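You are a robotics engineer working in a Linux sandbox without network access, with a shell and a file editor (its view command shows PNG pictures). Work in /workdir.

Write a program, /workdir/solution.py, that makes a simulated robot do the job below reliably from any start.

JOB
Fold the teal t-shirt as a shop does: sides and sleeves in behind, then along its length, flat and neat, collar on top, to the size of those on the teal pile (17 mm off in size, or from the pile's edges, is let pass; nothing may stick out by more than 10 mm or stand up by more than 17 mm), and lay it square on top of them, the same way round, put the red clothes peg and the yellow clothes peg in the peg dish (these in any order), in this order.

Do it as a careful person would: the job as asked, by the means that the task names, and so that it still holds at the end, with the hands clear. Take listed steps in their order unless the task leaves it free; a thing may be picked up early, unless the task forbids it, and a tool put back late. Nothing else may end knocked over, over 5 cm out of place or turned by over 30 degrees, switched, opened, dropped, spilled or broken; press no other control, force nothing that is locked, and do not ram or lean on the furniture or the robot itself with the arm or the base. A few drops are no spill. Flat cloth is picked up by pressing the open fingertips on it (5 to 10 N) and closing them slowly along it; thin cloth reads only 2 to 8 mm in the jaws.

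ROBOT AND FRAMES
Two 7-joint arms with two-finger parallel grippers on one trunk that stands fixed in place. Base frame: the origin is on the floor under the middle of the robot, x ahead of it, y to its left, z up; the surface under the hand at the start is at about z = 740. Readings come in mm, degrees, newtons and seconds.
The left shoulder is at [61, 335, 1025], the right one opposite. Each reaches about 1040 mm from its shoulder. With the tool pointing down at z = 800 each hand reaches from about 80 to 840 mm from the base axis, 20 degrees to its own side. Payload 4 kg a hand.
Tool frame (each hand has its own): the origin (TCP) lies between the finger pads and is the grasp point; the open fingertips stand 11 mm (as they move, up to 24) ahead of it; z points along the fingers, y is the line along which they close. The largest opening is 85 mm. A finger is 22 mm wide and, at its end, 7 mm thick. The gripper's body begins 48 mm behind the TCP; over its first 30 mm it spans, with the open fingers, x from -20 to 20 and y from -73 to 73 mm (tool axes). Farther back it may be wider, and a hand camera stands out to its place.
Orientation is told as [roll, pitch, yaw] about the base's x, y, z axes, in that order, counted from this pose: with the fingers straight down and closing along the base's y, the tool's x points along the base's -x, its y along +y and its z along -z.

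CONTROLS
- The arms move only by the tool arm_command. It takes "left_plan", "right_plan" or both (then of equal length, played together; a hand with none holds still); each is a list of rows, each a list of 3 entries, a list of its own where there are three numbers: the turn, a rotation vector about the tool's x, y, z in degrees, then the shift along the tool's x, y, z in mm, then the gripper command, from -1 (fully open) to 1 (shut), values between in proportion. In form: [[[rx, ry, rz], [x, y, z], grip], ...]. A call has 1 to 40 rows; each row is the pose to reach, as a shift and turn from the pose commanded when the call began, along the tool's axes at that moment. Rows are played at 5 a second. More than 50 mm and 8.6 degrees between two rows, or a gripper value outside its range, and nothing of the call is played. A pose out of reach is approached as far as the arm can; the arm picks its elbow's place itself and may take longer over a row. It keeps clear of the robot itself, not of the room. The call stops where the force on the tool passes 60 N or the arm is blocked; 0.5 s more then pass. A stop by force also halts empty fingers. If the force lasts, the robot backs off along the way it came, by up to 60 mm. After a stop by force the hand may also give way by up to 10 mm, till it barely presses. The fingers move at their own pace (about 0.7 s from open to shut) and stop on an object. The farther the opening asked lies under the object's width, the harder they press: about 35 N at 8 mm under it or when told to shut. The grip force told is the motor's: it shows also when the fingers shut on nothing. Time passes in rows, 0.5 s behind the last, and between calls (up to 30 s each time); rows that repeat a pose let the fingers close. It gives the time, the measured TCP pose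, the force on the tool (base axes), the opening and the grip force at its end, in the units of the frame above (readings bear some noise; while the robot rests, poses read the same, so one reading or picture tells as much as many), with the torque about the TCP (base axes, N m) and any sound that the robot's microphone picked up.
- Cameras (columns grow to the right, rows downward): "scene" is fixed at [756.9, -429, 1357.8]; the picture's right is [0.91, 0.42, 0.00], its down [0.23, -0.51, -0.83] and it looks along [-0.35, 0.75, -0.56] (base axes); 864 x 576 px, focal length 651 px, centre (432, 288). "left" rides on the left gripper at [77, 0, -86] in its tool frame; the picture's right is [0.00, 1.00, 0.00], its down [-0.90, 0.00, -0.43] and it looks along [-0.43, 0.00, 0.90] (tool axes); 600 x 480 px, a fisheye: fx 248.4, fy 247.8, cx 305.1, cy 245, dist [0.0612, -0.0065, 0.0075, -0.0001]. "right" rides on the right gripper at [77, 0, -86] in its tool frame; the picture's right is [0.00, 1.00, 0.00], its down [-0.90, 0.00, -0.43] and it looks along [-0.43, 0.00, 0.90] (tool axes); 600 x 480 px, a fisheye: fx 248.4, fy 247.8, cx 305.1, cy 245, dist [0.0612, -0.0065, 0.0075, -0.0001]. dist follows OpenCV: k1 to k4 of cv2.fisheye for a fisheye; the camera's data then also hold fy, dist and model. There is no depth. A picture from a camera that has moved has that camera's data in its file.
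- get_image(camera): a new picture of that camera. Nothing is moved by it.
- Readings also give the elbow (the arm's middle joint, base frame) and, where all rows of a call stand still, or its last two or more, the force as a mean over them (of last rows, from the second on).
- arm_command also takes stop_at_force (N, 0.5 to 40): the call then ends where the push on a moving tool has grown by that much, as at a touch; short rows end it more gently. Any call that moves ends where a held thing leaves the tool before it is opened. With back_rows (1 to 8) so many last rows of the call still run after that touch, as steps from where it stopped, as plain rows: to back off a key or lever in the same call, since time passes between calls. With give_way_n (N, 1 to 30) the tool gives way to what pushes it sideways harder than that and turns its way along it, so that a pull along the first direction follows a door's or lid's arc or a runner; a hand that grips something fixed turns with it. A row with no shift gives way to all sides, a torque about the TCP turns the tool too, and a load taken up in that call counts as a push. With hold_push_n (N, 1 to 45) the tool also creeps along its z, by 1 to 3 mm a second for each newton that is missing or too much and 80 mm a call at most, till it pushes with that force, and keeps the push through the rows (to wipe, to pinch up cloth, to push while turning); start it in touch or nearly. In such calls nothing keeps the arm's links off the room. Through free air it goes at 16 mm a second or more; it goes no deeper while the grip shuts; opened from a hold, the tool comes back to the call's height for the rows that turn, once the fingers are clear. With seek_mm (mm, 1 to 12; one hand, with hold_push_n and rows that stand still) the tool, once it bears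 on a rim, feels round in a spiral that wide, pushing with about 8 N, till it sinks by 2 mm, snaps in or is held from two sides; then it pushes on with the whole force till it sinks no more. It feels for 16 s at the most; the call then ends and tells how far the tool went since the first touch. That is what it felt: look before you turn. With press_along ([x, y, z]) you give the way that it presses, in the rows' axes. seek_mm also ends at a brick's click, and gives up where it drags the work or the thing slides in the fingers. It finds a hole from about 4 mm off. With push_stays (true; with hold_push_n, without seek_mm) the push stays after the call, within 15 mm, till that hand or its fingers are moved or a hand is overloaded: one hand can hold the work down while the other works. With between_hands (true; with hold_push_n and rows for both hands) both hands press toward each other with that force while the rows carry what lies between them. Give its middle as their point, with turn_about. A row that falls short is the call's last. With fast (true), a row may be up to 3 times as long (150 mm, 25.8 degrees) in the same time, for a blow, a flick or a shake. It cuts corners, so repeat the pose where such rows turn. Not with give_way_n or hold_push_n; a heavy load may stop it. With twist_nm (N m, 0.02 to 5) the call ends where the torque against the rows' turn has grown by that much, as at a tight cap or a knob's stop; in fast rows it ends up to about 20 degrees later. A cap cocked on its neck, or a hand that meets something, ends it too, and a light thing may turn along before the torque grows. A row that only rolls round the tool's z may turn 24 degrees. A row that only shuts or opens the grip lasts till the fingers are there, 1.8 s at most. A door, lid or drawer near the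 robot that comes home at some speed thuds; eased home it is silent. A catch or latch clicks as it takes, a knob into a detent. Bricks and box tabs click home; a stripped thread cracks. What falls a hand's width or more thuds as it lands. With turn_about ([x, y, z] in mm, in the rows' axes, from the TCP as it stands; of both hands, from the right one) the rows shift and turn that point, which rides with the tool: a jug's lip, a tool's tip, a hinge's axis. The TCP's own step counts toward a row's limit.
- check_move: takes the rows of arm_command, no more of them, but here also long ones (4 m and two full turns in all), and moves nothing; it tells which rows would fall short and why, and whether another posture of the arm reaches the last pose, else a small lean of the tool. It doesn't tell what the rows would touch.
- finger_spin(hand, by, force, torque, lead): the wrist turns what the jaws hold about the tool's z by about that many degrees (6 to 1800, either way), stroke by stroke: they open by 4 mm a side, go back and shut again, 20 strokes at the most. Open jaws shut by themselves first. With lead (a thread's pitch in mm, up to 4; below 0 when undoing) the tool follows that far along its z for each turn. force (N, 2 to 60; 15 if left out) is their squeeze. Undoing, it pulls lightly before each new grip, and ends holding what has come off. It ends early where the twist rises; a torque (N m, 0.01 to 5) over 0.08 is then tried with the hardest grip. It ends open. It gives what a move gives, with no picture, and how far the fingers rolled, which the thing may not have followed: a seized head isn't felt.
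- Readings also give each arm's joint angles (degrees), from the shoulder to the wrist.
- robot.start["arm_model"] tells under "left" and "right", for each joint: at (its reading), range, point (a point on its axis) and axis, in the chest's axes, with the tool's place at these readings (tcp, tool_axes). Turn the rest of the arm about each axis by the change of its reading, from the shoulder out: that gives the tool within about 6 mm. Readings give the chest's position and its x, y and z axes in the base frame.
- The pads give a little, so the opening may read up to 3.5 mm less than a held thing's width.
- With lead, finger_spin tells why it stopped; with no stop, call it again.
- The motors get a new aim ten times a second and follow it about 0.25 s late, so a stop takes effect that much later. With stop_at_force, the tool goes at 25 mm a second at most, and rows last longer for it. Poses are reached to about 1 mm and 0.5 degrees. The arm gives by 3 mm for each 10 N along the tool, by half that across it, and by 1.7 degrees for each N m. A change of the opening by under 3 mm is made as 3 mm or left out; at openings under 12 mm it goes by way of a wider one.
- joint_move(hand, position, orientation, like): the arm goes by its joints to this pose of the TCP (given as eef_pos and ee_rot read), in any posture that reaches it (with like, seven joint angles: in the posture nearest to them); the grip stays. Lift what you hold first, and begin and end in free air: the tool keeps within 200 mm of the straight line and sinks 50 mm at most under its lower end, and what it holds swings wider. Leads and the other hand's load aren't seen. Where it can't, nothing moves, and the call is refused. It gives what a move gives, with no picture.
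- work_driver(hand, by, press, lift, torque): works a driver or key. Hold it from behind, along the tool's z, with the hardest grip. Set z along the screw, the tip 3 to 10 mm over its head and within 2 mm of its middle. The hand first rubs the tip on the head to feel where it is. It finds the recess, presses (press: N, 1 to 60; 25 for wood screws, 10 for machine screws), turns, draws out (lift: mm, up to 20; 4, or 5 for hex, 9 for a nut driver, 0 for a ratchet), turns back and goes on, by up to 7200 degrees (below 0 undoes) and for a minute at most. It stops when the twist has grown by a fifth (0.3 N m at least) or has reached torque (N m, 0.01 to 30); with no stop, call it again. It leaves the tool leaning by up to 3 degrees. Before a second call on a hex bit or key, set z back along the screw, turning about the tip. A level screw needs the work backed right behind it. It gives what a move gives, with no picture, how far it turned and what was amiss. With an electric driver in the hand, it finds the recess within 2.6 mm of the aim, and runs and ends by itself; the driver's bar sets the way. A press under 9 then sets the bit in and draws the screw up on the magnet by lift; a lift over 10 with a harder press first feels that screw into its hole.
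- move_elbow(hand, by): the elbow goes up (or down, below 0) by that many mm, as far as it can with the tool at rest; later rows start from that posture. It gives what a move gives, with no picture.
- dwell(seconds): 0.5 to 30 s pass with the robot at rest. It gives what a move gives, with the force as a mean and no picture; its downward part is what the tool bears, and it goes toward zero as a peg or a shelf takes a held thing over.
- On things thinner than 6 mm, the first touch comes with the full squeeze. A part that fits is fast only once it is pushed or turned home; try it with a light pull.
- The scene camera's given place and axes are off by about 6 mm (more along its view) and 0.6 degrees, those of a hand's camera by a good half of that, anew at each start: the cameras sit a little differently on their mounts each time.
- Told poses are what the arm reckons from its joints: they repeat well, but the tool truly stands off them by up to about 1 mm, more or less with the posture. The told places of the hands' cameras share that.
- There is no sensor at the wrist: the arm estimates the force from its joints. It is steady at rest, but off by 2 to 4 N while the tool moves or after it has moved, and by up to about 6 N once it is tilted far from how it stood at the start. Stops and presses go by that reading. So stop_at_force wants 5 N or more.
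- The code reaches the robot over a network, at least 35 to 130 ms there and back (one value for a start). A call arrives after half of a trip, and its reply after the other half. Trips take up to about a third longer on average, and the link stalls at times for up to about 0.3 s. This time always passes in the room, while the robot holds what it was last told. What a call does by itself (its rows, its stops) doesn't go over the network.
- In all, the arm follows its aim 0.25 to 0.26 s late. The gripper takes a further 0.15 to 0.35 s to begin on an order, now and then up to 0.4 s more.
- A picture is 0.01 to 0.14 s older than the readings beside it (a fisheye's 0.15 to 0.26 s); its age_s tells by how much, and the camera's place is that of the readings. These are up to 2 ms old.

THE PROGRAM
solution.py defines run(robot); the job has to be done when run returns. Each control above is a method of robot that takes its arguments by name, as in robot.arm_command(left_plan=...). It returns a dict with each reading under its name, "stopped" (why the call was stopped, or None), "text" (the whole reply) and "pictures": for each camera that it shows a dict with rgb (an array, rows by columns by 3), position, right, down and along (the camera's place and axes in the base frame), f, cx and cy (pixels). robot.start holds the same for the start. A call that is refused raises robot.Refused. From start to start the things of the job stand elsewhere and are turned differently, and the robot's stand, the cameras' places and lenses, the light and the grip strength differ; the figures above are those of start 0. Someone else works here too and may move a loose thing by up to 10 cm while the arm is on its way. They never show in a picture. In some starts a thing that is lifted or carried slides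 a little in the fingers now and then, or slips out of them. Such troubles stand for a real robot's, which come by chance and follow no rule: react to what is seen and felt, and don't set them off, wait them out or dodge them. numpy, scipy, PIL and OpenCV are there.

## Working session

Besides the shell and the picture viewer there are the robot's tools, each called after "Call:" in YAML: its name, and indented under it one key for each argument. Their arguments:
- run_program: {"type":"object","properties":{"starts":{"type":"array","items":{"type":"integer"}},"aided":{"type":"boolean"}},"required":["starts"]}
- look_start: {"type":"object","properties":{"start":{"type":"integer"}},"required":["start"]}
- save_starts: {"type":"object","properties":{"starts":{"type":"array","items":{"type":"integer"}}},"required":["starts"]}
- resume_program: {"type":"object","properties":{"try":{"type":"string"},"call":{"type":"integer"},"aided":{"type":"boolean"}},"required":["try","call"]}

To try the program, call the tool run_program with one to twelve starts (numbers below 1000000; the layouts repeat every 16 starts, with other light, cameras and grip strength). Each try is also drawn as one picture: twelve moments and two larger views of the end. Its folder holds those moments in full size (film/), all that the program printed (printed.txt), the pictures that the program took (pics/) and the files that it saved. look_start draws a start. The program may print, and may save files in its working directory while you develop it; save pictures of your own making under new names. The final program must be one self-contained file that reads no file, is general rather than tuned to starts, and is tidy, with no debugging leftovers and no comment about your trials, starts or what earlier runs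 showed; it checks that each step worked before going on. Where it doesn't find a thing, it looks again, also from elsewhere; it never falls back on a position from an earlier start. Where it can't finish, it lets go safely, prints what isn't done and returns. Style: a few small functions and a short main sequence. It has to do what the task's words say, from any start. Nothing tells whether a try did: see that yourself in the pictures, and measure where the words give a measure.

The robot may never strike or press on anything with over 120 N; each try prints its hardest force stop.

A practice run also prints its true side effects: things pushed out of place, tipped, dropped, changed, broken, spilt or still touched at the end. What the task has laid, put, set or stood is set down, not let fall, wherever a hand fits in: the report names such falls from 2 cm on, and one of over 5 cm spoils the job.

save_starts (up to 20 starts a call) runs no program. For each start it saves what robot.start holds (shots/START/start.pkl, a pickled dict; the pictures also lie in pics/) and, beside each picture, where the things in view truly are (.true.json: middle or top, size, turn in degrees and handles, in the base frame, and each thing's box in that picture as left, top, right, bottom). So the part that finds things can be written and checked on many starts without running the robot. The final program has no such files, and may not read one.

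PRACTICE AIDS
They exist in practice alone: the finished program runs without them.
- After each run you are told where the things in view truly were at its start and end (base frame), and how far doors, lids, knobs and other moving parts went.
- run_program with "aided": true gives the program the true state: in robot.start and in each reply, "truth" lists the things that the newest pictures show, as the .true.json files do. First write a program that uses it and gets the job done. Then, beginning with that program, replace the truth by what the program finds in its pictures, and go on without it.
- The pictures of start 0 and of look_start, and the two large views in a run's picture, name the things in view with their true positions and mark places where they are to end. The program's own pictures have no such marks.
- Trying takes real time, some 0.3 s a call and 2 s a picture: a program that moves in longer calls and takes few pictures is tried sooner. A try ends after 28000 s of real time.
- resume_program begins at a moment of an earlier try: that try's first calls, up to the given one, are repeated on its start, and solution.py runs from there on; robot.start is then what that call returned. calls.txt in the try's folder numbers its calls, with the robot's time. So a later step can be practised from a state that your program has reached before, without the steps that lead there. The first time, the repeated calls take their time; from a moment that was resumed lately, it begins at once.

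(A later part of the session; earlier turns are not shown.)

```bash
cd /workdir; cat dev/p/5spread* dev/p/6fold* dev/p/7pegs* dev/p/8main*
```

```text
# ---------------------------------------------------------------- spreading the shirt

def crossing(left, right):
    """How far hands at these two spots are turned from standing side by side before the robot."""
    return wrapped(heading_of(left - right) - 90 - heading_of((left + right) / 2 - [60, 0]))


def grippable(room, outline):
    """A penalty for the points of an outline where the fingers have no room."""
    return -5 * np.maximum(35 - room.margins(outline).min(0), 0) - 5 * np.maximum(room.near + 5 - outline[:, 0], 0)


def take_both_ends(arms, room, cloth):
    """Hangs the shirt from one tip and draws it out in a strip; the other hand takes the strip's free end."""
    far, near = HANDS[::room.side]
    pinch(arms, {arms.only(far): tip_of(cloth, size(cloth - middle(cloth)) + grippable(room, cloth))}, gap=40)
    strip = Frame(room.centre, 22 * room.side)
    hold = Hold(arms)
    hold.hoist(middle(cloth), TABLE + 600)
    hold.bring(strip.base([-220, 0]), TABLE + 600)
    hold.draw_out(strip.base([-200, 0]), strip.ahead, 500, 450, end=45)
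    strips = View(arms.look(near, strip.base([-70, 130 * SIDE[near]]), 330), strip.base([-70, 0])).cloth(room.pile)
    if not strips:
        raise Trouble("the strip of cloth could not be seen")
    pinch(arms, {near: tip_of(strips[0], size(strips[0] - hold.centre) + grippable(room, strips[0]))}, gap=40)


def take_new_tip(arms, room, cloth, held):
    """Takes the tip that hung lowest, and of the two spots just held the one that is farther from it."""
    low = tip_of(cloth, room.hem.own(cloth)[:, 0] + grippable(room, cloth))
    end = max(held, key=lambda spot: size(spot - low))
    end = tip_of(cloth, size(cloth - low) - 2 * np.maximum(size(cloth - end) - 60, 0) + grippable(room, cloth))
    left, right = (low, end) if abs(crossing(low, end)) < 90 else (end, low)
    pinch(arms, {"left": left, "right": right}, gap=40)


def lay_by_tips(arms, room, over=None):
    """Lays the shirt, hanging from two tips, toward the robot; gives the two spots where it was let go."""
    hold = Hold(arms)
    hold.hoist(hold.centre if over is None else over, TABLE + 470)
    hold.bring(room.hem.base([10, 0]), TABLE + 470, room.hem.heading)
    hold.draw_out(room.hem.base([-10, 0]), -room.hem.ahead, 375, 375, end=20)
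    held = [arms.pose[hand][:2].copy() for hand in HANDS]
    hold.let_go(-room.hem.ahead, 40)
    return held


def lay_by_hem(arms, room, cloth, hem, front_up):
    """Lays the shirt down by its hem: front down if the hands can take it so, else sideways and front up. Gives the hem's heading."""
    left, right = (hem.base(corner_of(hem.own(cloth), side)) for side in ((-1, 1) if front_up else (1, -1)))
    sideways = abs(crossing(left, right)) > 108
    if sideways:
        left, right = right, left
    spots, heading = {"left": left, "right": right}, 90 * -room.side if sideways else room.hem.heading
    if front_up == sideways:
        turn = heading - wrapped(heading_of(left - right) - 90)
        pinch(arms, spots, {hand: bearing(hand, spot) - turn / 2 for hand, spot in spots.items()}, gap=30)
    else:
        pinch(arms, spots, dict.fromkeys(HANDS, wrapped(hem.heading + 90, 180)), firm=1, gap=32)
    hold, way = Hold(arms, (size(left - right) + HEM - 30) / 2), unit(heading)
    hold.hoist(hem.base([-200, 0]), TABLE + 530)
    if sideways:
        hold.bring(room.centre + [30, 0] - way * 130, TABLE + 530, heading * 0.6)
        hold.draw_out(room.centre + [30, 0] - way * 110, way, LENGTH - 15, 240, heading=heading)
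    else:
        hold.bring(room.hem.base([-LENGTH - 65, 0]), TABLE + 530, heading)
        hold.draw_out(room.hem.base([-LENGTH - 45, 0]), way, LENGTH - 15, LENGTH + 25)
    hold.let_go(way)
    return heading


def flat_shirt(room, cloth, hem):
    """The frame of a shirt that lies flat at its place: the middle of its hem, looking away from its neck."""
    own = hem.own(cloth)
    length = -own[:, 0].min()
    body, neck, chest = edges_at(own, (-50, -130, -210)), edges_between(own, -length, 14 - length), edges_between(own, -350, -270)
    if (size(hem.origin - room.hem.origin) < 50 and abs(wrapped(hem.heading - room.hem.heading)) < 10 and abs(length - LENGTH) < 16
            and np.diff(body).min() > HEM - 18 and 70 < np.diff(neck)[0] < 190 and abs(neck.mean()) < 20 and min(chest * [-1, 1]) > HEM / 2 + 15):
        return centred(hem, [-50, -130, -210, -length, -length], np.r_[body, [neck, neck]])


def spread_shirt(arms, room):
    """Works on the shirt until it lies flat, front down, with its hem at the far side; gives its frame and outline."""
    held, toward, tip_lays, hem_lays = None, None, 0, 0
    for _ in range(30):
        view, cloth = see_shirt(arms, room)
        hem = find_hem(cloth, toward)
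        front_up = toward not in (None, room.hem.heading) or view.lettering_on(cloth)
        shirt = hem and not front_up and flat_shirt(room, cloth, hem)
        if shirt:
            return shirt, shirt.own(cloth)
        try:
            if hem and hem_lays < 6:
                held, toward, hem_lays = None, lay_by_hem(arms, room, cloth, hem, front_up), hem_lays + 1
            elif held and tip_lays < 4:
                take_new_tip(arms, room, cloth, held)
                held, tip_lays = lay_by_tips(arms, room, middle(cloth)), tip_lays + 1
            else:
                take_both_ends(arms, room, cloth)
                held, toward, tip_lays, hem_lays = lay_by_tips(arms, room), None, 1, 0
        except Trouble:
            put_down(arms, room)
            held, toward = None, None
    raise Trouble("the t-shirt would not lie flat")


# ---------------------------------------------------------------- folding

def see_folds(arms, room, shirt, z):
    """The outline of the partly folded shirt, in the shirt's own frame."""
    return shirt.own(see_shirt(arms, room, shirt.base([-LENGTH / 2 + 30, 0]), z)[1])


def sleeve_tip(own, side):
    sleeve = own[own[:, 0] < -230]
    station = sleeve[side * sleeve[:, 1] > (side * sleeve[:, 1]).max() - 8, 0].mean()
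    return np.array([station, edges_between(own, station - 6, station + 6)[int(side > 0)] - side * 15])


def fold_sides(arms, room, shirt, flat):
    """Folds in the corners of the hem, then the sleeves, so that a strip as wide as the pile is left."""
    def fold_in(hand, pick, flat_spot):
        pinch(arms, {arms.only(hand): shirt.base(pick)}, {hand: shirt.heading}, gap=28)
        fold_over(arms, {hand: shirt.base([flat_spot[0], SIDE[hand] * (room.pile.width + 11) - flat_spot[1]])})

    for hand in HANDS:
        fold_in(hand, corner_of(flat, SIDE[hand]), [-15, SIDE[hand] * (HEM / 2 - 13)])
    own = see_folds(arms, room, shirt, TABLE + 6)
    for hand in HANDS:
        fold_in(hand, sleeve_tip(own, SIDE[hand]), sleeve_tip(flat, SIDE[hand]))
    return see_folds(arms, room, shirt, TABLE + 8)


def fold_length(arms, room, shirt, own):
    """Brings the hem of the strip over to its collar; gives the outline of the pack."""
    hem, neck = crowding(own[own[:, 0] > own[:, 0].max() - 60, 0])[0], own[:, 0].min()
    right, left = edges_between(own, hem - 25, hem - 8)
    if abs(hem - neck - LENGTH) > 30 or abs(left - right - room.pile.width) > 50:
        raise Trouble("the sides did not fold in evenly")
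    across = {"left": left - 11, "right": right + 11}
    axis = edges_between(own, neck + 40, neck + 180).mean()
    pinch(arms, {hand: shirt.base([hem - 15, across[hand]]) for hand in HANDS},
          {hand: shirt.heading - 60 * SIDE[hand] for hand in HANDS}, {hand: 33 * unit(shirt.heading - 60 * SIDE[hand]) for hand in HANDS}, firm=2)
    goals = {hand: shirt.base([neck + 45, across[hand] + axis - (left + right) / 2]) for hand in HANDS}
    attitudes = {hand: np.r_[180 + shirt.heading - 100 * SIDE[hand], -30 * SIDE[hand] * shirt.left] for hand in HANDS}
    fold_over(arms, goals, attitudes, rise=0.38, end=28)
    return see_folds(arms, room, shirt, TABLE + 12)


def measure_pack(room, shirt, own):
    """The folded shirt's frame, at the middle of its fold and looking away from its collar, and its width."""
    end = crowding(own[own[:, 0] > own[:, 0].max() - 60, 0])[0]
    stations = np.arange(-25, -175, -35)
    edges = edges_at(own, end + stations)
    widths = np.diff(edges).ravel()
    if not (-22 < end - own[:, 0].min() - room.pile.length < 10 and -14 < widths.max() - room.pile.width < 20 and np.ptp(widths) < 28):
        raise Trouble("the folded t-shirt is not of the pile's size")
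    return centred(Frame(shirt.base([end, 0]), shirt.heading), stations, edges), widths[0]


# ---------------------------------------------------------------- stacking

def slide_pile(arms, room, goal):
    """Pushes the pile sideways to a new frame, low down with both fingertips, and measures it anew."""
    pile, turn = room.pile, goal.heading - room.pile.frame.heading
    ahead, left = Frame(pile.frame.origin, goal.heading - turn / 2).own(goal.origin)
    side, slant = np.sign(left), np.clip(ahead / abs(left), -0.6, 0.6)
    shift = Frame([0, 0], goal.heading - turn / 2).base([slant * abs(left), left])

    def pose(share, off, up, lean):
        frame = Frame(pile.frame.origin + shift * share, pile.frame.heading + turn * share)
        spot = frame.base([-slant * pile.width / 2, -side * (pile.width / 2 + off)])
        return np.r_[spot, TABLE + up + 0.55 * abs(lean @ frame.ahead), 270 + frame.heading, lean, 66, 0]

    wish = pose(0, 40, 40, 16 * side * pile.frame.left)
    lean = arms.route({arms.only("right"): [wish[PLACE]]}, {"right": wish[ATTITUDE]})["right"][0][LEAN]
    arms.travel({"right": np.r_[wish[:2], pile.top + 90]}, {"right": np.r_[wish[YAW], lean]}, 66)
    arms.play({"right": [pose(0, 40, 80, lean)]})
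    if arms.play({"right": [pose(0, 40, 9, lean)]}, stop_at_force=12):
        arms.play({"right": [pose(share, 10, 9, lean) for share in np.linspace(0, 1, 5)]}, stop_at_force=30)
    arms.shift(["right"], [((0, 0, 0), 80), (np.r_[-side * 28 * goal.left, 0], 80)])
    arms.move({"right": [arms.pose["right"][PLACE] + np.r_[-side * 20 * goal.left, 130]]}, {"right": arms.pose["right"][ATTITUDE]})
    room.pile = pile._replace(frame=find_pile(arms, pile.top, goal.origin).frame)


def beyond_reach(frame):
    """How far the far corner of the pile, were it here, lies beyond the left hand's easy reach."""
    return size(frame.base([100, 74]) - SHOULDER["left"][:2]) - 950


def bring_pile_near(arms, room, pack):
    """Slides the pile toward the folded shirt, no farther than it takes for both hands to reach over it."""
    for _ in range(3):
        pile = room.pile
        if beyond_reach(pile.frame) < 0:
            return

        def cost(goal):
            corners = rectangle(goal, pile.length, pile.width)
            cramped = max(pack.own(corners)[:, 1].max() + pile.width / 2 + 50, room.near + 15 - corners[:, 0].min(), 0)
            return size(goal.origin - pile.frame.origin) + 2 * abs(goal.heading - pile.frame.heading) + 20 * max(beyond_reach(goal) + 20, 0) + 30 * cramped

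        goals = [Frame(Frame(pile.frame.origin, pile.frame.heading + turn / 2).base([slant * by, by]), pile.frame.heading + turn)
                 for by in range(25, 400, 5) for slant in (0, -0.2, -0.4) for turn in (0, 0.05 * by, 0.1 * by)]
        slide_pile(arms, room, min(goals, key=cost))


def put_pile_back(arms, room, home):
    for _ in range(3):
        if abs(room.pile.frame.own(home.origin)[1]) > 15:
            slide_pile(arms, room, home)
    if size(room.pile.frame.origin - home.origin) > 40 or abs(room.pile.frame.heading - home.heading) > 20:
        raise Trouble("the pile is not back at its place")


def lay_on_pile(arms, room, pack, width, aim):
    """Takes the pack by its fold, so that it hangs collar down, and lays it on the pile from the far edge to the near one."""
    place, top = Frame(room.pile.frame.base(aim), room.pile.frame.heading), room.pile.top
    spots = {hand: pack.base([-14, SIDE[hand] * (width / 2 - 16)]) for hand in HANDS}
    pinch(arms, spots, dict.fromkeys(HANDS, pack.heading - 90), {"left": -42 * pack.left, "right": 0}, firm=4, gap=44, floor=TABLE + 1)

    def attitudes(frame, tip=0):
        return {"left": np.r_[90 + frame.heading, tip * frame.ahead - 42 * frame.left], "right": np.r_[90 + frame.heading, tip * frame.ahead]}

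    hold = Hold(arms)
    hold.through([(pack.base([-back, 0]), TABLE + up) for back, up in ((24, 60), (54, 130), (104, 200), (134, 270), (134, 310))],
                 attitudes=attitudes(pack), pace=35)
    hold.bring(place.base([100, 0]), top + 262, place.heading, attitudes(place))
    stations = ((120, 225), (102, 195), (64, 168), (16, 128), (-28, 86), (-54, 52), (-70, 26), (-74, 12))
    hold.through([(place.base([ahead, 0]), top + up) for ahead, up in stations], attitudes=attitudes(place, 20), pace=30)
    release(arms, dict.fromkeys(HANDS, -place.ahead), 30)


def pat_flat(arms, room):
    """Presses down the middle of the laid shirt, then its fold."""
    frame, top = room.pile.frame, room.pile.top
    attitude = np.r_[180 + frame.heading, 0, 0]
    spots = [frame.base(spot) for spot in ((25, 0), (-20, 0), (-86, 0), (-86, 58), (-86, -58))]
    arms.travel({arms.only("right"): np.r_[spots[0], top + 90]}, {"right": attitude}, 30)
    arms.play({"right": [np.r_[spot, top + up, attitude, 30, 0] for spot in spots for up in (56, 11, 11, 56)]})


def offset_on_pile(arms, room):
    """How far the laid shirt is from the pile's middle (ahead, left), and whether it lies well."""
    pile = room.pile
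    view = View(arms.look(arms.only("right"), pile.frame.origin, 340), pile.frame.origin, pile.top + 12, 220, 1.0)
    laid = pile_in(view, pile.top)
    if laid is None:
        return np.zeros(2), False
    own = pile.frame.own(view.cloth()[0])
    mark = pile.frame.own(middle(view.print_on(view.cloth()[0])))
    beyond = (np.abs(own).max(0) - [pile.length / 2, pile.width / 2]).max()
    return mark, beyond < 20 and np.abs(mark).max() < 15 and abs(laid.frame.heading - pile.frame.heading) < 7


def take_off_pile(arms, room):
    """Moves the shirt from the pile back to the free part of the table, unless it can be taken there."""
    pile = room.pile
    if not View(arms.look(arms.only("right"), room.centre, 420), room.centre, half=440).cloth(pile):
        pinch(arms, {"right": pile.frame.base([-60, 0])}, gap=44, floor=pile.top + 1)
        carry(arms, {"right": [np.r_[pile.frame.origin, pile.top + up] for up in (150, 450)]})
        put_down(arms, room)


def fold_and_stack(arms, room, aim):
    """One go at the shirt; gives its offset on the pile and whether it lies well there."""
    shirt, flat = spread_shirt(arms, room)
    pack, width = measure_pack(room, shirt, fold_length(arms, room, shirt, fold_sides(arms, room, shirt, flat)))
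    room.pile = find_pile(arms, room.pile.top, room.pile.frame.origin)
    home = room.pile.frame
    try:
        bring_pile_near(arms, room, pack)
        lay_on_pile(arms, room, pack, width, aim)
        pat_flat(arms, room)
        return offset_on_pile(arms, room)
    finally:
        put_down(arms, room)
        put_pile_back(arms, room, home)


def stack_shirt(arms, room):
    aim = np.zeros(2)
    for attempt in range(4):
        try:
            if attempt:
                take_off_pile(arms, room)
            offset, good = fold_and_stack(arms, room, aim)
            if good:
                return
            aim = np.clip(aim - offset / 2, -12, 12)
        except Trouble:
            put_down(arms, room)
    raise Trouble("the t-shirt does not lie neatly folded on the pile")


# ---------------------------------------------------------------- the pegs

PEG_PLACES = {"red": -15, "yellow": 15}


def find_peg(arms, room, colour, near=None):
    def on_table(view):
        return next((peg for peg in view.pegs(colour) if peg.origin[0] > room.near and peg.origin[1] < room.left), None)

    return search(arms, "left", on_table, TABLE + 10, f"the {colour} peg", near)


def yaw_along(heading, spot):
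    """The left hand's yaw that sets its fingers either side of something that points this way."""
    facing = bearing("left", spot)
    return 180 + facing + wrapped(heading - facing, 180)


def pick_peg(arms, room, colour):
    peg = None
    for _ in range(6):
        peg = peg or find_peg(arms, room, colour)
        spot, yaw = peg.origin, yaw_along(peg.heading, peg.origin)
        arms.travel({"left": np.r_[spot - unit(yaw - 180) * 40, TABLE + 110]}, {"left": [yaw, 0, 0]}, 85)
        peg = next(iter(View(arms.picture("left"), spot, TABLE + 12, 170, 1.0).pegs(colour)), None)
        if peg is None or size(peg.origin - spot) > 25:
            continue
        attitude = {"left": [yaw_along(peg.heading, peg.origin), 0, 0]}
        arms.move({"left": [np.r_[peg.origin, TABLE + 55], np.r_[peg.origin, TABLE + 24]]}, attitude, 46)
        if arms.shift(["left"], [((0, 0, -21), 46)], stop_at_force=12):
            arms.shift(["left"], [((0, 0, 0), 0)])
            arms.shift(["left"], [((0, 0, 18), 0)])
            if 9 < arms.opening("left") < 30:
                return
        arms.shift(["left"], [((0, 0, 0), 46), ((0, 0, 60), 46)])
        peg = None
    raise Trouble(f"the {colour} peg could not be picked up")


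def set_peg_down(arms, spot, floor):
    """Lowers the held peg onto a spot and opens."""
    attitude = {"left": arms.pose["left"][ATTITUDE]}
    if arms.opening("left") > 6:
        arms.move({"left": [np.r_[spot, max(arms.pose["left"][Z] - 60, floor + 55)], np.r_[spot, floor + 25]]}, attitude)
    if arms.opening("left") > 6:
        arms.shift(["left"], [((0, 0, floor + 4 - arms.pose["left"][Z]), 0)], stop_at_force=9)
    gap = arms.opening("left") + 13
    arms.shift(["left"], [((0, 0, 0), gap), ((0, 0, 70), gap)])


def clear_pegs_away(arms, room):
    """Sets aside the pegs that lie where the shirt is to be spread."""
    limit = room.centre[1] + 295
    for _ in range(6):
        pegs = {colour: find_peg(arms, room, colour) for colour in PEG_HUES}
        colour = min(pegs, key=lambda colour: pegs[colour].origin[1])
        start = pegs.pop(colour).origin
        if start[1] > limit:
            return
        spots = np.stack(np.meshgrid(room.near + np.arange(70, 400, 10), np.arange(limit + 25, room.left - 55, 10)), -1).reshape(-1, 2)
        if not len(spots):
            return
        free = np.min([room.margins(spots).min(0), size(spots - pegs.popitem()[1].origin) - 35, size(spots - SHOULDER["left"][:2]) - 230], 0)
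        spot = spots[np.argmax(np.minimum(free, 75) - 0.05 * size(spots - start))]
        pick_peg(arms, room, colour)
        arms.move({"left": [np.r_[place, TABLE + 60] for place in np.linspace(arms.pose["left"][:2], spot, 3)]}, {"left": [180, 0, 0]})
        set_peg_down(arms, spot, TABLE)


def lies_in_dish(arms, room, colour):
    room.dish = find_dish(arms, room.dish.centre)
    return View(arms.picture("left"), room.dish.centre, DISH_RIM, 200, 1.0).peg_in(room.dish, colour)


def put_peg_in_dish(arms, room, colour):
    for _ in range(4):
        pick_peg(arms, room, colour)
        room.dish = find_dish(arms, room.dish.centre)
        set_peg_down(arms, room.dish.centre + [0, PEG_PLACES[colour]], DISH_FLOOR + 2)
        if lies_in_dish(arms, room, colour):
            return
    raise Trouble(f"the {colour} peg did not get into the dish")


# ---------------------------------------------------------------- the job

def attempt(arms, room, step, *details):
    """Runs one step of the job; where it fails, lets go safely and tells what is not done."""
    try:
        step(arms, room, *details)
    except (Trouble, arms.robot.Refused) as trouble:
        print("Not done:", trouble)
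        if step is not put_down:
            attempt(arms, room, put_down)


def run(robot):
    arms = Arms(robot)
    try:
        room = survey(arms)
    except (Trouble, robot.Refused) as trouble:
        print("Nothing is done:", trouble)
        return
    attempt(arms, room, clear_pegs_away)
    attempt(arms, room, stack_shirt)
    attempt(arms, room, put_peg_in_dish, "red")
    attempt(arms, room, put_peg_in_dish, "yellow")
    attempt(arms, room, lambda arms, room: arms.rest(*HANDS))
```

```bash
cd /workdir; cat dev/hooks.py dev/e21.py dev/e20.py dev/mk.py dev/dm.py dev/sc.py dev/build.sh; for k in 17 19 20 22 24 25 26 27 28 29 30 31; do echo == $k; grep -E "^## +(felt|flat|folds|pack|slid|on pile|true|in dish)" runs/032_start$k/log.txt | cut -c1-220; done
```

```text
# ================================================================ development hooks
import time as _time


def log(*a):
    with open("log.txt", "a") as f:
        print(*a, file=f)


def _r(v, n=0):
    return np.round(np.asarray(v, float), n).astype(int if n == 0 else float).tolist()


_send = Arms.send
def _logged_send(self, rows, **o):
    t0 = _time.time()
    ok = _send(self, rows, **o)
    r = self.reading
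    for h, p in rows[-1].items():
        log("  %.1f" % r["clock"], h[0].upper(), "n%d" % len(rows), _r(p), "err %.1f" % size(tcp_of(p) - r[h + "_eef_pos"]), "w", r[h + "_grip_width"], "F", _r(r[h + "_force"]), "j", _r(r[h + "_joint angles"]), "real %.0f" % (_time.time() - t0))
    for line in r["text"].split("\n"):
        if line.strip() and not line.startswith(("clock", "left_", "right_", "chest", "stops so far")) and "joints allow" not in line:
            log("     >", line[:260])
    if not ok:
        log("     !! NOT ARRIVED", r["stopped"])
    return ok
Arms.send = _logged_send


TRUTH, CALLS = {}, [0]
class _Spy:
    def __init__(self, robot):
        self._robot = robot
    def __getattr__(self, name):
        if name in ("arm_command", "joint_move"):
            CALLS[0] += 1
        if name == "joint_move":
            log("## joint_move")
        return getattr(self._robot, name)
    def get_image(self, camera):
        CALLS[0] += 1
        r = self._robot.get_image(camera=camera)
        for t in r.get("truth") or []:
            if t["name"] == "teal t-shirt":
                TRUTH["shirt"] = {k: _r(t[k]) if k != "lies_open" else t[k] for k in ("own_corners", "neck", "top_z", "corners") if k in t}
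                TRUTH["raw"] = t
        return r

_SHOTS = []
def _save():
    view, marks, label = _SHOTS[-1]
    im = np.uint8(np.clip(view.rgb * 225, 0, 255))[..., ::-1].copy()
    px = lambda p: np.int32(np.round((np.asarray(p) - view.corner) / view.cell))
    for kind, p, colour in marks:
        if kind == "line":
            cv2.polylines(im, [px(p)], True, colour, 1)
        else:
            cv2.circle(im, tuple(px(p).tolist()), 4, colour, 2)
    im = im.transpose(1, 0, 2)[::-1, ::-1].copy()
    cv2.putText(im, label, (im.shape[1] // 7, im.shape[0] // 6), 0, 0.55, (255, 0, 255), 2)
    cv2.imwrite("dbg_%02d.png" % len(_SHOTS), im)

def _mark(kind, p, colour):
    if _SHOTS:
        _SHOTS[-1][1].append((kind, p, colour)); _save()

def _shot(view, label):
    del view.teal
    view.teal = None
    if _SHOTS:
        _SHOTS[-1] = None
    _SHOTS.append((view, [], label)); _save()

def _wrap(name, after=None, before=None):
    if name not in globals():
        return
    f = globals()[name]
    def g(*a, **k):
        if before:
            before(*a, **k)
        try:
            r = f(*a, **k)
        except Trouble as e:
            log("## TROUBLE in", name, e)
            raise
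        if after:
            after(r, *a, **k)
        return r
    globals()[name] = g

def _keep(name, arms, a):
    import pickle
    plain = lambda v: ("F", v.origin, v.heading) if isinstance(v, Frame) else v
    room = arms.room
    if room and name in ("spread_shirt", "fold_sides", "fold_length", "lay_on_pile", "put_peg_in_dish", "lay_by_hem"):
        pickle.dump(dict(pose=arms.pose, cam=arms.camera_offset, room=(room.near, room.left, plain(room.pile.frame), tuple(room.pile[1:]), tuple(room.dish)), hem=plain(room.hem),
                         args=[plain(v) for v in a[1:]]), open("state_%03d_%s.pkl" % (CALLS[0], name), "wb"))

def _restore(robot, state):
    arms = Arms(_Spy(robot))
    arms.pose, arms.camera_offset = state["pose"], state["cam"]
    full = lambda v: Frame(v[1], v[2]) if isinstance(v, tuple) and len(v) == 3 and isinstance(v[0], str) else v
    near, left, frame, rest, dish = state["room"]
    arms.room = Room(near, left, Pile(full(frame), *rest), Dish(*dish))
    arms.room.hem = full(state["hem"])
    return arms, arms.room, [full(v) for v in state["args"]]

def _step(name):
    _wrap(name, before=lambda arms, *a, **k: (log("##", name, "t=%.0f" % arms.reading["clock"], "call", CALLS[0], _time.strftime("%H:%M")), _keep(name, arms, a)))

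import copy as _copy
_cloth = View.cloth
def _logged_cloth(self, pile=None):
    r = _cloth(self, pile)
    if pile:
        _shot(_copy.copy(self), "%d" % (len(_SHOTS) + 1))
        log("## dbg", len(_SHOTS), "call", CALLS[0]); log("   truth", TRUTH.get("shirt"))
        if r:
            _mark("line", r[0], (0, 255, 255))
    return r
View.cloth = _logged_cloth
_wrap("pinch", before=lambda arms, spots, *a, **k: [_mark("dot", p, (255, 0, 0) if h == "left" else (0, 0, 255)) for h, p in spots.items()])
_wrap("fold_over", before=lambda arms, goals, *a, **k: [_mark("dot", p, (0, 200, 0)) for h, p in goals.items()])
_wrap("find_hem", after=lambda r, *a: r and (log("## hem", _r(r.origin), _r(r.heading)), _mark("line", r.base([(0, HEM / 2), (0, -HEM / 2)]), (255, 0, 255))))
def _flat_info(r, room, cloth, hem):
    own = hem.own(cloth); length = -own[:, 0].min()
    log("## flat", bool(r), "length", _r(length), "body", _r(edges_at(own, (-50, -130, -210))), "neck", _r(edges_between(own, -length, 14 - length)), "chest", _r(edges_between(own, -350, -270)))
_wrap("flat_shirt", after=_flat_info)
_wrap("survey", after=lambda m, arms: log("## room near", _r(m.near), "left", _r(m.left), "pile", _r([*m.pile.frame.origin, m.pile.frame.heading, *m.pile[1:]], 1), "dish", _r([*m.dish.centre, m.dish.radius]), "hem", _r([*m.hem.origin, m.hem.heading]), "cam", _r(arms.camera_offset["right"], 1)))
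for _n in ("take_both_ends", "take_new_tip", "lay_by_tips", "lay_by_hem", "put_down", "pick_peg", "spread_shirt", "fold_sides", "fold_length", "lay_on_pile", "slide_pile", "put_peg_in_dish"):
    _step(_n)
_wrap("carry")

def _folds_info(own, arms, room, shirt, z):
    lo, hi = own[:, 0].min(), own[:, 0].max()
    log("## folds a", _r([lo, hi]), "edges", _r([edges_between(own, a - 5, a + 5) for a in np.linspace(lo + 30, hi - 15, 6)]))
    if "raw" in TRUTH:
        log("##   true", {k: _r(shirt.own(np.array(TRUTH["raw"][k])[..., :2])) for k in ("own_corners", "neck")}, "top", TRUTH["raw"]["top_z"])
_wrap("see_folds", after=_folds_info)

def _on_pile(arms, room):
    pile = room.pile
    view = View(arms.look(arms.only("right"), pile.frame.origin, 340), pile.frame.origin, pile.top + 12, 200, 1.0)
    cloths = view.cloth()
    mark = view.print_on(cloths[0])
    own = pile.frame.own(cloths[0])
    log("## on pile a", _r([own[:, 0].min(), own[:, 0].max()]), "edges", _r([edges_between(own, a - 5, a + 5) for a in (-95, -50, 0, 50, 90)]), "print", None if mark is None else _r(pile.frame.own(middle(mark))))
    if "raw" in TRUTH:
        log("##   true", {k: _r(pile.frame.own(np.array(TRUTH["raw"][k])[..., :2])) for k in ("corners", "own_corners", "neck") if k in TRUTH["raw"]}, "top", TRUTH["raw"]["top_z"])
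    _shot(view, "pile"); _mark("line", rectangle(pile.frame, pile.length, pile.width), (0, 0, 255))

def _top(arms, label):
    arms.robot.get_image(camera="scene")
    log("## top", label, TRUTH.get("raw", {}).get("top_z"), "centre", TRUTH.get("raw", {}).get("centre"), "call", CALLS[0])

def _side_view(arms, frame, label, off=210):
    hand = arms.only("left")
    spot, att = frame.base([0, off]), np.r_[90 + frame.heading, -68 * frame.left]
    arms.travel({hand: np.r_[spot, 900]}, {hand: att}, 85)
    arms.play({hand: [np.r_[spot, 775, att, 85, 0]]})
    pic = arms.robot.get_image(camera=hand)["pictures"][hand]
    a, z = np.meshgrid(np.arange(150, -150, -0.4) * -1, np.arange(880, 760, -0.4))
    pts = np.concatenate([frame.base(np.stack([-a, 0 * a], -1)), z[..., None]], -1)
    im = cv2.remap(pic["rgb"], pixels(pic, pts).astype(np.float32), None, cv2.INTER_CUBIC)[..., ::-1].copy()
    for h in (802, 820, 840):
        im[int((880 - h) / 0.4), ::6] = (0, 0, 255)
    cv2.imwrite("side_%s.png" % label, im)
    log("## side", label, TRUTH.get("raw", {}).get("top_z"), "centre", TRUTH.get("raw", {}).get("centre"), "call", CALLS[0])
    arms.play({hand: [np.r_[spot, 900, att, 85, 0]]})

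_wrap("feel_top", after=lambda r, arms, spot, top: log("## felt", _r(r, 1), "seen", _r(top, 1)))
_wrap("measure_pack", after=lambda r, *a: log("## pack", _r([*r[0].origin, r[0].heading, r[1]], 1)))
_wrap("slide_pile", after=lambda r, arms, room, goal: log("## slid", _r([*room.pile.frame.origin, room.pile.frame.heading]), "goal", _r([*goal.origin, goal.heading])))
_wrap("lies_in_dish", after=lambda r, arms, room, colour: log("## in dish", colour, r))
_wrap("put_pile_back"); _wrap("fold_and_stack"); _step("take_off_pile"); _step("pat_flat")
def _laid(r, arms, room):
    pile = room.pile
    view = View(arms.picture("right"), pile.frame.origin, pile.top + 12, 200, 1.0)
    own = pile.frame.own(view.cloth()[0]); laid = pile_in(view, pile.top)
    log("## on pile", r[1], "print", _r(r[0]), "turn", laid and _r(laid.frame.heading - pile.frame.heading, 1), "a", _r([own[:, 0].min(), own[:, 0].max()]), "edges", _r(edges_at(own, (-95, -50, 0, 50, 90))), "pile", _r([*pile.frame.origin, pile.frame.heading, pile.length, pile.width]))
    if "raw" in TRUTH:
        log("##   true", {k: _r(pile.frame.own(np.array(TRUTH["raw"][k])[..., :2])) for k in ("corners", "own_corners", "neck") if k in TRUTH["raw"]}, "top", TRUTH["raw"]["top_z"])
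    _shot(view, "pile"); _mark("line", rectangle(pile.frame, pile.length, pile.width), (0, 0, 255))
_wrap("offset_on_pile", after=_laid)

_real_run = run
def stack_shirt(arms, room):
    fold_and_stack(arms, room, np.zeros(2))

def run(robot):
    n = [0]
    def limit(*a, **k):
        n[0] += 1
        if n[0] > 10:
            raise SystemExit
    _wrap("find_hem", after=limit)
    try:
        _real_run(_Spy(robot))
    except SystemExit:
        log("## gave up")
    log("## end", _time.strftime("%H:%M"))

def pat(arms, frame, spots, high, gap=30):
    hand = arms.only("right")
    att = np.r_[180 + frame.heading, 0, 0]
    arms.travel({hand: np.r_[frame.base(spots[0]), high + 40]}, {hand: att}, gap)
    arms.play({hand: [np.r_[frame.base(spots[0]), high, att, gap, 0]]})
    arms.shift([hand], [((0, 0, -70), gap)], stop_at_force=10)
    low = arms.pose[hand][Z]
    log("## felt", low, arms.reading["right_force"])
    arms.play({hand: [np.r_[frame.base(spot), low + z, att, gap, 0] for spot in spots for z in (42, 42, 0, 0, 42)][4:]})

def fold_sides(arms, room, shirt, own):
    for hand in HANDS:
        side = SIDE[hand]
        corner = own[np.argmax(own @ [1, side])]
        fold_in(arms, shirt, hand, corner - [15, side * 12], (-15, side * (2 * 90 - (HEM / 2 - 12))))
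    own = see_folds(arms, room, shirt, TABLE + 6)
    _top(arms, "hem corners")
    flat = STATE["args"][1]
    for hand in HANDS:
        side = SIDE[hand]
        picks = []
        for o in (own, flat):
            sleeve = o[o[:, 0] < -230]
            a = sleeve[side * sleeve[:, 1] > (side * sleeve[:, 1]).max() - 8, 0].mean()
            picks.append((a, side * edges_between(o, a - 6, a + 6)[int(side > 0)] - 15))
        log("## picks", _r(picks))
        (a, b), (a0, b0) = picks
        fold_in(arms, shirt, hand, (a, side * b), (a0 - 8, side * (2 * 99 - b0)))
    return see_folds(arms, room, shirt, TABLE + 8)

def run(robot):
    arms, room, (shirt, own) = _restore(robot, STATE)
    strip = fold_sides(arms, room, shirt, own)
    _top(arms, "strip")
    pat(arms, shirt, [(-335, 0), (-305, 35), (-305, -35), (-275, 35), (-275, -35)], TABLE + 55)
    _top(arms, "strip patted")
    pack = fold_length(arms, room, shirt, strip)
    _top(arms, "pack")
    room.pile = room.pile._replace(top=802)
    lay_on_pile(arms, room, shirt, pack)
    _on_pile(arms, room)
    pat(arms, room.pile.frame, [(10, 0), (-30, 0), (-85, 0), (-85, 58), (-85, -58)], 802 + 55)
    _side_view(arms, room.pile.frame, "2")
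    _on_pile(arms, room)
    log("## end", arms.reading["clock"], _time.strftime("%H:%M"))
import sys,pickle,subprocess
# mk.py eNN state.pkl : build solution.py with the state embedded
import numpy as np
state=open(sys.argv[2],'rb').read()
subprocess.run(['sh','/workdir/dev/build.sh',sys.argv[1]])
open('/workdir/solution.py','a').write('\nimport pickle as _p\nSTATE=_p.loads(%r)\n'%state)
import sys,glob,cv2,numpy as np
# dm.py run k1 k2 ... : one row of overlays per start
run=sys.argv[1]; ks=sys.argv[2].split(','); w=int(sys.argv[3]) if len(sys.argv)>3 else 250
cols=int(sys.argv[4]) if len(sys.argv)>4 else 8
lo=int(sys.argv[5]) if len(sys.argv)>5 else 0
rows=[]
for k in ks:
    fs=sorted(glob.glob(f'/workdir/runs/{run}_start{k}/dbg_*.png'))[lo:]
    ims=[]
    for f in fs:
        im=cv2.imread(f); c=im.shape[0]//12; im=cv2.resize(im[c:-c,c:-c],(w,w),interpolation=cv2.INTER_AREA)
        cv2.putText(im,k,(w-35,18),0,0.55,(255,0,0),2); ims.append(im)
    while len(ims)%cols or not ims: ims.append(np.zeros((w,w,3),np.uint8))
    rows+=[np.hstack(ims[i:i+cols]) for i in range(0,len(ims),cols)]
cv2.imwrite('/workdir/pics/m.png',np.vstack(rows))
import sys,glob,cv2,numpy as np
# sc.py run_dir [cols]: scene crops, overlays and side views of one run
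d='/workdir/runs/'+sys.argv[1]; cols=int(sys.argv[2]) if len(sys.argv)>2 else 3; W=1680//cols; H=W*3//4
ims=[]
for f in sorted(glob.glob(d+'/pics/*_scene.png')):
    im=cv2.imread(f); ims.append(cv2.resize(im[216:576,260:740],(W,H),interpolation=cv2.INTER_CUBIC))
for f in sorted(glob.glob(d+'/dbg_*.png')):
    im=cv2.imread(f); n=im.shape[0]; c=n//5 if n>420 else 0; im=cv2.resize(im[c:n-c,c:n-c],(H,H),interpolation=cv2.INTER_CUBIC); ims.append(cv2.copyMakeBorder(im,0,0,0,W-H,0))
for f in sorted(glob.glob(d+'/side_*.png')):
    im=cv2.imread(f); im=cv2.resize(im,(W,W*im.shape[0]//im.shape[1]),interpolation=cv2.INTER_AREA); ims.append(cv2.copyMakeBorder(im,0,H-im.shape[0],0,0,0))
while len(ims)%cols: ims.append(np.zeros((H,W,3),np.uint8))
cv2.imwrite('/workdir/pics/m.png',np.vstack([np.hstack(ims[i:i+cols]) for i in range(0,len(ims),cols)]))
#!/bin/sh
cd /workdir; if [ -n "$1" ]; then cat dev/p/*.py dev/hooks.py dev/$1.py > solution.py; else cat dev/p/*.py > solution.py; fi; python -m py_compile solution.py
== 17
## felt 798.6 seen 807.4
## flat False length 307 body [[-157, 158], [-160, 157], [-221, 159]] neck [103, 242] chest [-152, 245]
## flat False length 405 body [[-158, 154], [-154, 162], [-145, 167]] neck [-70, 82] chest [-178, 236]
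## flat False length 412 body [[-161, 160], [-162, 162], [-160, 163]] neck [-71, 72] chest [-204, 194]
## flat True length 415 body [[-153, 155], [-159, 157], [-160, 159]] neck [-76, 70] chest [-205, 201]
## folds a [-408, 14] edges [[-109, 101], [-192, 180], [-161, 177], [-100, 109], [-92, 84], [-83, 63]]
##   true {'own_corners': [[-22, 62], [-11, -22], [-301, -163], [-273, 151]], 'neck': [-401, 1]} top 778.0
## folds a [-406, 12] edges [[-79, 79], [-84, 82], [-89, 81], [-92, 77], [-92, 78], [-85, 65]]
##   true {'own_corners': [[-24, 63], [-11, -23], [-326, -28], [-279, 40]], 'neck': [-399, 11]} top 781.0
## folds a [-410, -202] edges [[-87, 81], [-91, 80], [-92, 84], [-94, 85], [-95, 81], [-95, 84]]
##   true {'own_corners': [[-404, 82], [-390, -31], [-320, -31], [-277, 38]], 'neck': [-394, 8]} top 790.0
## pack [612.7, -165.6, -1.3, 178.2]
## slide_pile t=493 call 166 00:41
## slid [566, -512, 24] goal [561, -520, 25]
## on pile True print [-12, 5] turn 0.9 a [-113, 105] edges [[-88, 81], [-91, 88], [-96, 87], [-97, 90], [-89, 80]] pile [566, -512, 24, 220, 181]
##   true {'corners': [[89, -82], [97, 74], [-111, 75], [-107, -86]], 'own_corners': [[87, 73], [74, -60], [21, -35], [-11, 35]], 'neck': [95, 6]} top 845.0
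## slide_pile t=566 call 191 00:45
## slid [605, -589, 15] goal [616, -578, 18]
## in dish red True
## in dish yellow True
== 19
## felt 800.2 seen 804.1
## flat False length 340 body [[-154, 148], [-156, 158], [-158, 164]] neck [184, 234] chest [-232, 234]
## flat True length 436 body [[-154, 152], [-156, 158], [-154, 162]] neck [-65, 73] chest [-189, 203]
## folds a [-428, 10] edges [[-101, 107], [-180, 200], [-157, 163], [-106, 124], [-85, 113], [-76, 88]]
##   true {'own_corners': [[-4, 77], [-6, -33], [-305, -148], [-335, 165]], 'neck': [-410, 7]} top 774.0
## folds a [-430, 10] edges [[-65, 91], [-70, 94], [-79, 93], [-84, 94], [-85, 105], [-78, 88]]
##   true {'own_corners': [[-5, 87], [-14, -14], [-304, 6], [-343, 51]], 'neck': [-411, 7]} top 789.0
## folds a [-422, -208] edges [[-91, 109], [-90, 104], [-92, 106], [-92, 107], [-91, 103], [-89, 102]]
##   true {'own_corners': [[-397, 87], [-415, -45], [-300, 4], [-338, 50]], 'neck': [-407, 8]} top 792.0
## pack [539.6, 3.1, -2.1, 192.2]
## slide_pile t=342 call 133 00:26
## slid [592, -428, 7] goal [591, -433, 4]
## on pile False print [8, -7] turn -11.1 a [-119, 116] edges [[-91, 102], [-100, 102], [-110, 114], [-113, 106], [-86, 87]] pile [592, -428, 7, 220, 181]
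##   true {'corners': [[106, -78], [104, 80], [-103, 94], [-111, -86]], 'own_corners': [[63, 91], [69, -103], [9, -26], [44, 44]], 'neck': [106, -8]} top 834.0
## slide_pile t=407 call 158 00:31
## slid [599, -453, 1] goal [602, -457, 1]
## in dish red True
## in dish yellow True
== 20
## felt 799.0 seen 808.8
## flat False length 317 body [[-156, 157], [-158, 157], [-160, 159]] neck [192, 236] chest [-236, 242]
## flat False length 413 body [[-160, 160], [-160, 159], [-156, 157]] neck [-70, 60] chest [-225, 232]
## flat False length 414 body [[-160, 160], [-162, 160], [-168, 156]] neck [-76, 68] chest [-204, 202]
## flat True length 432 body [[-154, 158], [-158, 160], [-158, 164]] neck [-79, 81] chest [-197, 211]
## folds a [-416, 22] edges [[-103, 99], [-171, 193], [-161, 187], [-99, 131], [-81, 111], [-75, 77]]
##   true {'own_corners': [[8, 82], [-12, -18], [-302, -134], [-264, 173]], 'neck': [-404, 11]} top 777.0
## folds a [-413, 11] edges [[-58, 100], [-64, 94], [-80, 84], [-84, 88], [-82, 124], [-76, 98]]
##   true {'own_corners': [[-30, 135], [-14, -12], [-314, -23], [-279, 38]], 'neck': [-403, 23]} top 774.0
## folds a [-405, -187] edges [[-96, 120], [-94, 122], [-92, 116], [-92, 110], [-92, 102], [-90, 92]]
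##   true {'own_corners': [[-389, 131], [-369, -69], [-313, -25], [-277, 38]], 'neck': [-401, 19]} top 788.0
## in dish yellow True
== 22
## felt 799.5 seen 790.8
## flat False length 294 body [[-156, 159], [-161, 159], [-231, 178]] neck [-108, 252] chest [-214, 253]
## flat False length 407 body [[-158, 158], [-160, 160], [-162, 159]] neck [-73, 73] chest [-250, 223]
## flat True length 437 body [[-157, 157], [-159, 159], [-159, 163]] neck [-69, 77] chest [-199, 225]
## folds a [-429, 12] edges [[-110, 124], [-189, 191], [-158, 158], [-99, 117], [-82, 100], [-73, 87]]
##   true {'own_corners': [[-10, 37], [-6, -31], [-291, -170], [-288, 167]], 'neck': [-423, -4]} top 774.0
## folds a [-429, 10] edges [[-70, 96], [-75, 97], [-82, 92], [-83, 93], [-82, 92], [-71, 87]]
##   true {'own_corners': [[-15, 26], [-15, -1], [-306, 2], [-292, 13]], 'neck': [-421, -6]} top 789.0
## folds a [-429, -215] edges [[-78, 102], [-83, 99], [-86, 99], [-87, 98], [-87, 97], [-86, 96]]
##   true {'own_corners': [[-420, 46], [-415, -22], [-299, -2], [-288, 12]], 'neck': [-418, -6]} top 786.0
## pack [537.4, -98.8, -3.6, 184.6]
## on pile True print [-6, -10] turn -0.1 a [-125, 113] edges [[-89, 87], [-90, 98], [-94, 110], [-96, 101], [-89, 90]] pile [554, -488, 4, 221, 182]
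##   true {'corners': [[97, -84], [89, 85], [-113, 79], [-107, -91]], 'own_corners': [[54, 78], [73, -63], [-2, -10], [-12, 4]], 'neck': [101, -13]} top 838.0
## in dish red True
## in dish yellow True
== 24
## felt 799.0 seen 798.1
## flat False length 279 body [[-167, 170], [-176, 197], [-184, 19]] neck [-209, -150] chest [-209, -163]
## flat False length 331 body [[-158, 159], [-160, 159], [-163, 160]] neck [-231, 244] chest [-243, 244]
## flat True length 439 body [[-161, 159], [-158, 159], [-158, 161]] neck [-66, 70] chest [-196, 198]
## folds a [-432, 5] edges [[-103, 112], [-198, 185], [-161, 160], [-123, 119], [-90, 107], [-81, 96]]
##   true {'own_corners': [[-10, 44], [-15, -19], [-335, -160], [-308, 144]], 'neck': [-417, -3]} top 776.0
## folds a [-430, 6] edges [[-90, 80], [-92, 95], [-88, 105], [-91, 112], [-88, 109], [-77, 98]]
##   true {'own_corners': [[-11, 42], [-17, -11], [-357, -38], [-325, 62]], 'neck': [-418, -6]} top 775.0
## folds a [-425, -211] edges [[-87, 104], [-90, 109], [-90, 111], [-92, 113], [-91, 120], [-91, 119]]
##   true {'own_corners': [[-412, 51], [-415, -48], [-353, -37], [-322, 62]], 'neck': [-415, -4]} top 779.0
## in dish red True
## in dish yellow True
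== 25
## felt 799.3 seen 794.7
## flat False length 319 body [[-158, 158], [-159, 159], [-158, 155]] neck [-235, 232] chest [-235, 235]
## flat True length 434 body [[-156, 158], [-158, 158], [-158, 156]] neck [-62, 66] chest [-194, 200]
## folds a [-424, 16] edges [[-113, 111], [-183, 189], [-137, 141], [-107, 111], [-88, 104], [-80, 98]]
##   true {'own_corners': [[-6, 39], [-5, -30], [-336, -142], [-340, 168]], 'neck': [-420, -3]} top 766.0
## folds a [-426, 10] edges [[-81, 105], [-81, 101], [-83, 97], [-81, 94], [-78, 92], [-68, 88]]
##   true {'own_corners': [[-10, 23], [-15, -5], [-350, 46], [-349, -3]], 'neck': [-421, 11]} top 774.0
## folds a [-419, -211] edges [[-82, 103], [-86, 102], [-89, 99], [-90, 98], [-90, 98], [-89, 99]]
##   true {'own_corners': [[-410, 31], [-409, -22], [-345, 43], [-342, -7]], 'neck': [-417, 9]} top 781.0
## pack [617.5, -160.0, -0.9, 190.1]
## slide_pile t=448 call 168 00:35
## slid [580, -443, -5] goal [551, -439, -6]
## on pile True print [1, -1] turn -2.0 a [-122, 119] edges [[-88, 91], [-95, 92], [-102, 98], [-106, 100], [-99, 97]] pile [580, -443, -5, 220, 181]
##   true {'corners': [[98, 95], [-111, 81], [-108, -91], [90, -101]], 'own_corners': [[76, 54], [61, -70], [28, 27], [37, -14]], 'neck': [110, -3]} top 833.0
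## slide_pile t=519 call 193 00:40
## slid [579, -644, -20] goal [575, -642, -25]
## in dish red True
## in dish yellow True
== 26
## felt 798.2 seen 796.5
## flat False length 336 body [[-156, 158], [-158, 160], [-160, 160]] neck [-231, 223] chest [-231, 237]
## flat True length 446 body [[-152, 154], [-158, 154], [-160, 156]] neck [-58, 60] chest [-200, 238]
## folds a [-434, 6] edges [[-105, 103], [-193, 223], [-149, 190], [-114, 122], [-90, 96], [-68, 86]]
##   true {'own_corners': [[-5, 44], [-34, -31], [-332, -154], [-313, 223]], 'neck': [-424, -3]} top 772.0
## folds a [-430, 2] edges [[-73, 111], [-75, 101], [-71, 89], [-80, 86], [-82, 90], [-72, 90]]
##   true {'own_corners': [[-11, 24], [-25, -47], [-350, 35], [-349, -32]], 'neck': [-422, 17]} top 776.0
## folds a [-425, -211] edges [[-83, 107], [-80, 104], [-83, 103], [-84, 101], [-80, 98], [-81, 97]]
##   true {'own_corners': [[-422, 51], [-414, -59], [-347, 35], [-345, -34]], 'neck': [-420, 15]} top 793.0
## pack [562.0, -5.9, -0.8, 178.4]
## slide_pile t=397 call 152 00:29
## slid [613, -425, -1] goal [597, -430, 5]
## on pile False print [12, -5] turn -3.1 a [-111, 128] edges [[-85, 90], [-96, 99], [-116, 109], [-115, 110], [-100, 105]] pile [613, -425, -1, 223, 184]
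##   true {'corners': [[111, 96], [-92, 86], [-104, -81], [99, -97]], 'own_corners': [[87, 94], [53, -98], [51, 25], [78, -16]], 'neck': [121, -11]} top 842.0
## slide_pile t=464 call 177 00:35
## slid [640, -501, -3] goal [631, -503, 1]
## in dish red True
## in dish yellow True
== 27
## felt 798.0 seen 803.4
## flat False length 301 body [[-157, 158], [-158, 157], [-182, 176]] neck [35, 253] chest [-221, 253]
## flat False length 401 body [[-157, 155], [-154, 161], [-150, 185]] neck [-60, 74] chest [-198, 222]
## flat False length 405 body [[-155, 155], [-156, 155], [-158, 158]] neck [-69, 69] chest [-210, 189]
## flat False length 412 body [[-156, 156], [-157, 156], [-159, 158]] neck [-71, 68] chest [-213, 192]
## flat False length 413 body [[-155, 155], [-156, 157], [-158, 156]] neck [-75, 69] chest [-211, 191]
== 28
## felt 799.5 seen 799.0
## flat False length 328 body [[-157, 156], [-159, 159], [-182, 157]] neck [198, 242] chest [-228, 242]
## flat False length 434 body [[-148, 150], [-154, 150], [-156, 154]] neck [-82, 72] chest [-204, 200]
## flat True length 436 body [[-158, 155], [-158, 159], [-158, 161]] neck [-72, 68] chest [-194, 193]
## folds a [-430, 6] edges [[-108, 104], [-178, 188], [-129, 178], [-101, 133], [-85, 107], [-78, 78]]
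##   true {'own_corners': [[1, 51], [-4, -36], [-344, -148], [-278, 169]], 'neck': [-419, 7]} top 772.0
## folds a [-427, 6] edges [[-82, 84], [-85, 84], [-85, 84], [-88, 91], [-84, 89], [-78, 82]]
##   true {'own_corners': [[-2, 54], [-12, -9], [-366, 18], [-296, 55]], 'neck': [-421, 13]} top 777.0
## folds a [-422, -214] edges [[-91, 82], [-94, 82], [-96, 90], [-96, 94], [-96, 91], [-94, 91]]
##   true {'own_corners': [[-424, 54], [-407, -36], [-362, 13], [-302, 57]], 'neck': [-418, 10]} top 785.0
## pack [524.9, -132.7, 4.4, 186.6]
## on pile False print [-14, 18] turn 4.0 a [-132, 108] edges [[-91, 87], [-100, 87], [-105, 92], [-106, 96], [-92, 84]] pile [595, -431, 24, 220, 180]
##   true {'corners': [[89, -92], [90, 83], [-123, 84], [-112, -87]], 'own_corners': [[54, 59], [52, -91], [54, 3], [-38, 51]], 'neck': [90, 28]} top 839.0
## in dish red True
## in dish yellow True
== 29
## felt 799.0 seen 802.9
## flat False length 268 body [[-147, 157], [-177, 160], [-196, 160]] neck [-175, 166] chest [0, 0]
## flat False length 318 body [[-156, 154], [-156, 156], [-160, 158]] neck [-238, 232] chest [-240, 234]
## flat False length 404 body [[-153, 151], [-151, 157], [-147, 163]] neck [-59, 81] chest [-227, 199]
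== 30
## felt 799.4 seen 802.1
## flat False length 332 body [[-156, 156], [-158, 158], [-158, 158]] neck [-229, 213] chest [-229, 231]
## flat True length 434 body [[-152, 154], [-156, 154], [-158, 152]] neck [-66, 68] chest [-212, 212]
## folds a [-423, 15] edges [[-101, 103], [-178, 196], [-138, 168], [-92, 104], [-92, 86], [-89, 77]]
##   true {'own_corners': [[1, 42], [6, -32], [-315, -170], [-307, 207]], 'neck': [-421, -6]} top 770.0
## folds a [-417, 17] edges [[-91, 91], [-88, 96], [-88, 92], [-86, 88], [-84, 78], [-77, 75]]
##   true {'own_corners': [[-13, 2], [2, -28], [-349, 37], [-343, 32]], 'neck': [-420, -5]} top 779.0
## folds a [-413, -201] edges [[-87, 91], [-87, 109], [-86, 104], [-88, 98], [-86, 98], [-88, 96]]
##   true {'own_corners': [[-392, 20], [-402, -31], [-342, 33], [-333, 32]], 'neck': [-414, -2]} top 781.0
## pack [562.5, -151.0, -2.9, 186.0]
## slide_pile t=434 call 168 00:37
## slid [462, -539, 6] goal [452, -541, 5]
## on pile False print [-1, -16] turn -5.0 a [-121, 124] edges [[-88, 94], [-96, 93], [-98, 96], [-106, 101], [-100, 100]] pile [462, -539, 6, 219, 180]
##   true {'corners': [[115, -80], [93, 98], [-103, 89], [-115, -85]], 'own_corners': [[66, 41], [63, -57], [25, 4], [48, 9]], 'neck': [116, -26]} top 836.0
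## slide_pile t=502 call 193 00:42
## slid [481, -642, -10] goal [489, -631, -4]
## in dish red True
## in dish yellow True
== 31
## felt 799.5 seen 805.1
## flat False length 323 body [[-154, 154], [-158, 156], [-160, 156]] neck [139, 227] chest [-221, 231]
## flat False length 404 body [[-150, 152], [-156, 152], [-152, 148]] neck [-76, 56] chest [-202, 194]
## flat True length 433 body [[-151, 150], [-153, 152], [-153, 153]] neck [-64, 66] chest [-204, 196]
## folds a [-423, 9] edges [[-106, 102], [-192, 191], [-164, 145], [-99, 118], [-89, 96], [-76, 72]]
##   true {'own_corners': [[-10, 77], [-3, -18], [-300, -169], [-332, 158]], 'neck': [-418, 9]} top 782.0
## folds a [-422, 9] edges [[-66, 96], [-73, 99], [-79, 97], [-81, 92], [-80, 114], [-74, 110]]
##   true {'own_corners': [[-49, 135], [-6, -18], [-318, -12], [-343, -11]], 'neck': [-418, 22]} top 784.0
## folds a [-418, -205] edges [[-94, 125], [-90, 116], [-92, 106], [-90, 99], [-86, 98], [-82, 100]]
##   true {'own_corners': [[-394, 118], [-415, -58], [-316, -14], [-339, -14]], 'neck': [-415, 20]} top 787.0
## in dish red True
## in dish yellow True
```

```bash
cd /workdir; python - <<'E'
import glob,cv2,numpy as np
rows=[]
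for k in (17,19,20,22,24,25):
    fs=sorted(glob.glob(f'runs/032_start{k}/dbg_*.png'))
    n=5 if k not in(20,24,31) else 4
    ims=[]
    for f in fs[-n:]:
        im=cv2.imread(f); c=im.shape[0]//6 if im.shape[0]>420 else 0
        im=cv2.resize(im[c:im.shape[0]-c,c:im.shape[0]-c],(320,320),interpolation=cv2.INTER_CUBIC); cv2.putText(im,str(k),(280,20),0,0.6,(255,0,0),2); ims.append(im)
    while len(ims)<5: ims.append(np.zeros((320,320,3),np.uint8))
    rows.append(np.hstack(ims))
cv2.imwrite('pics/m.png',np.vstack(rows))
E
```

```text
(no output)
```

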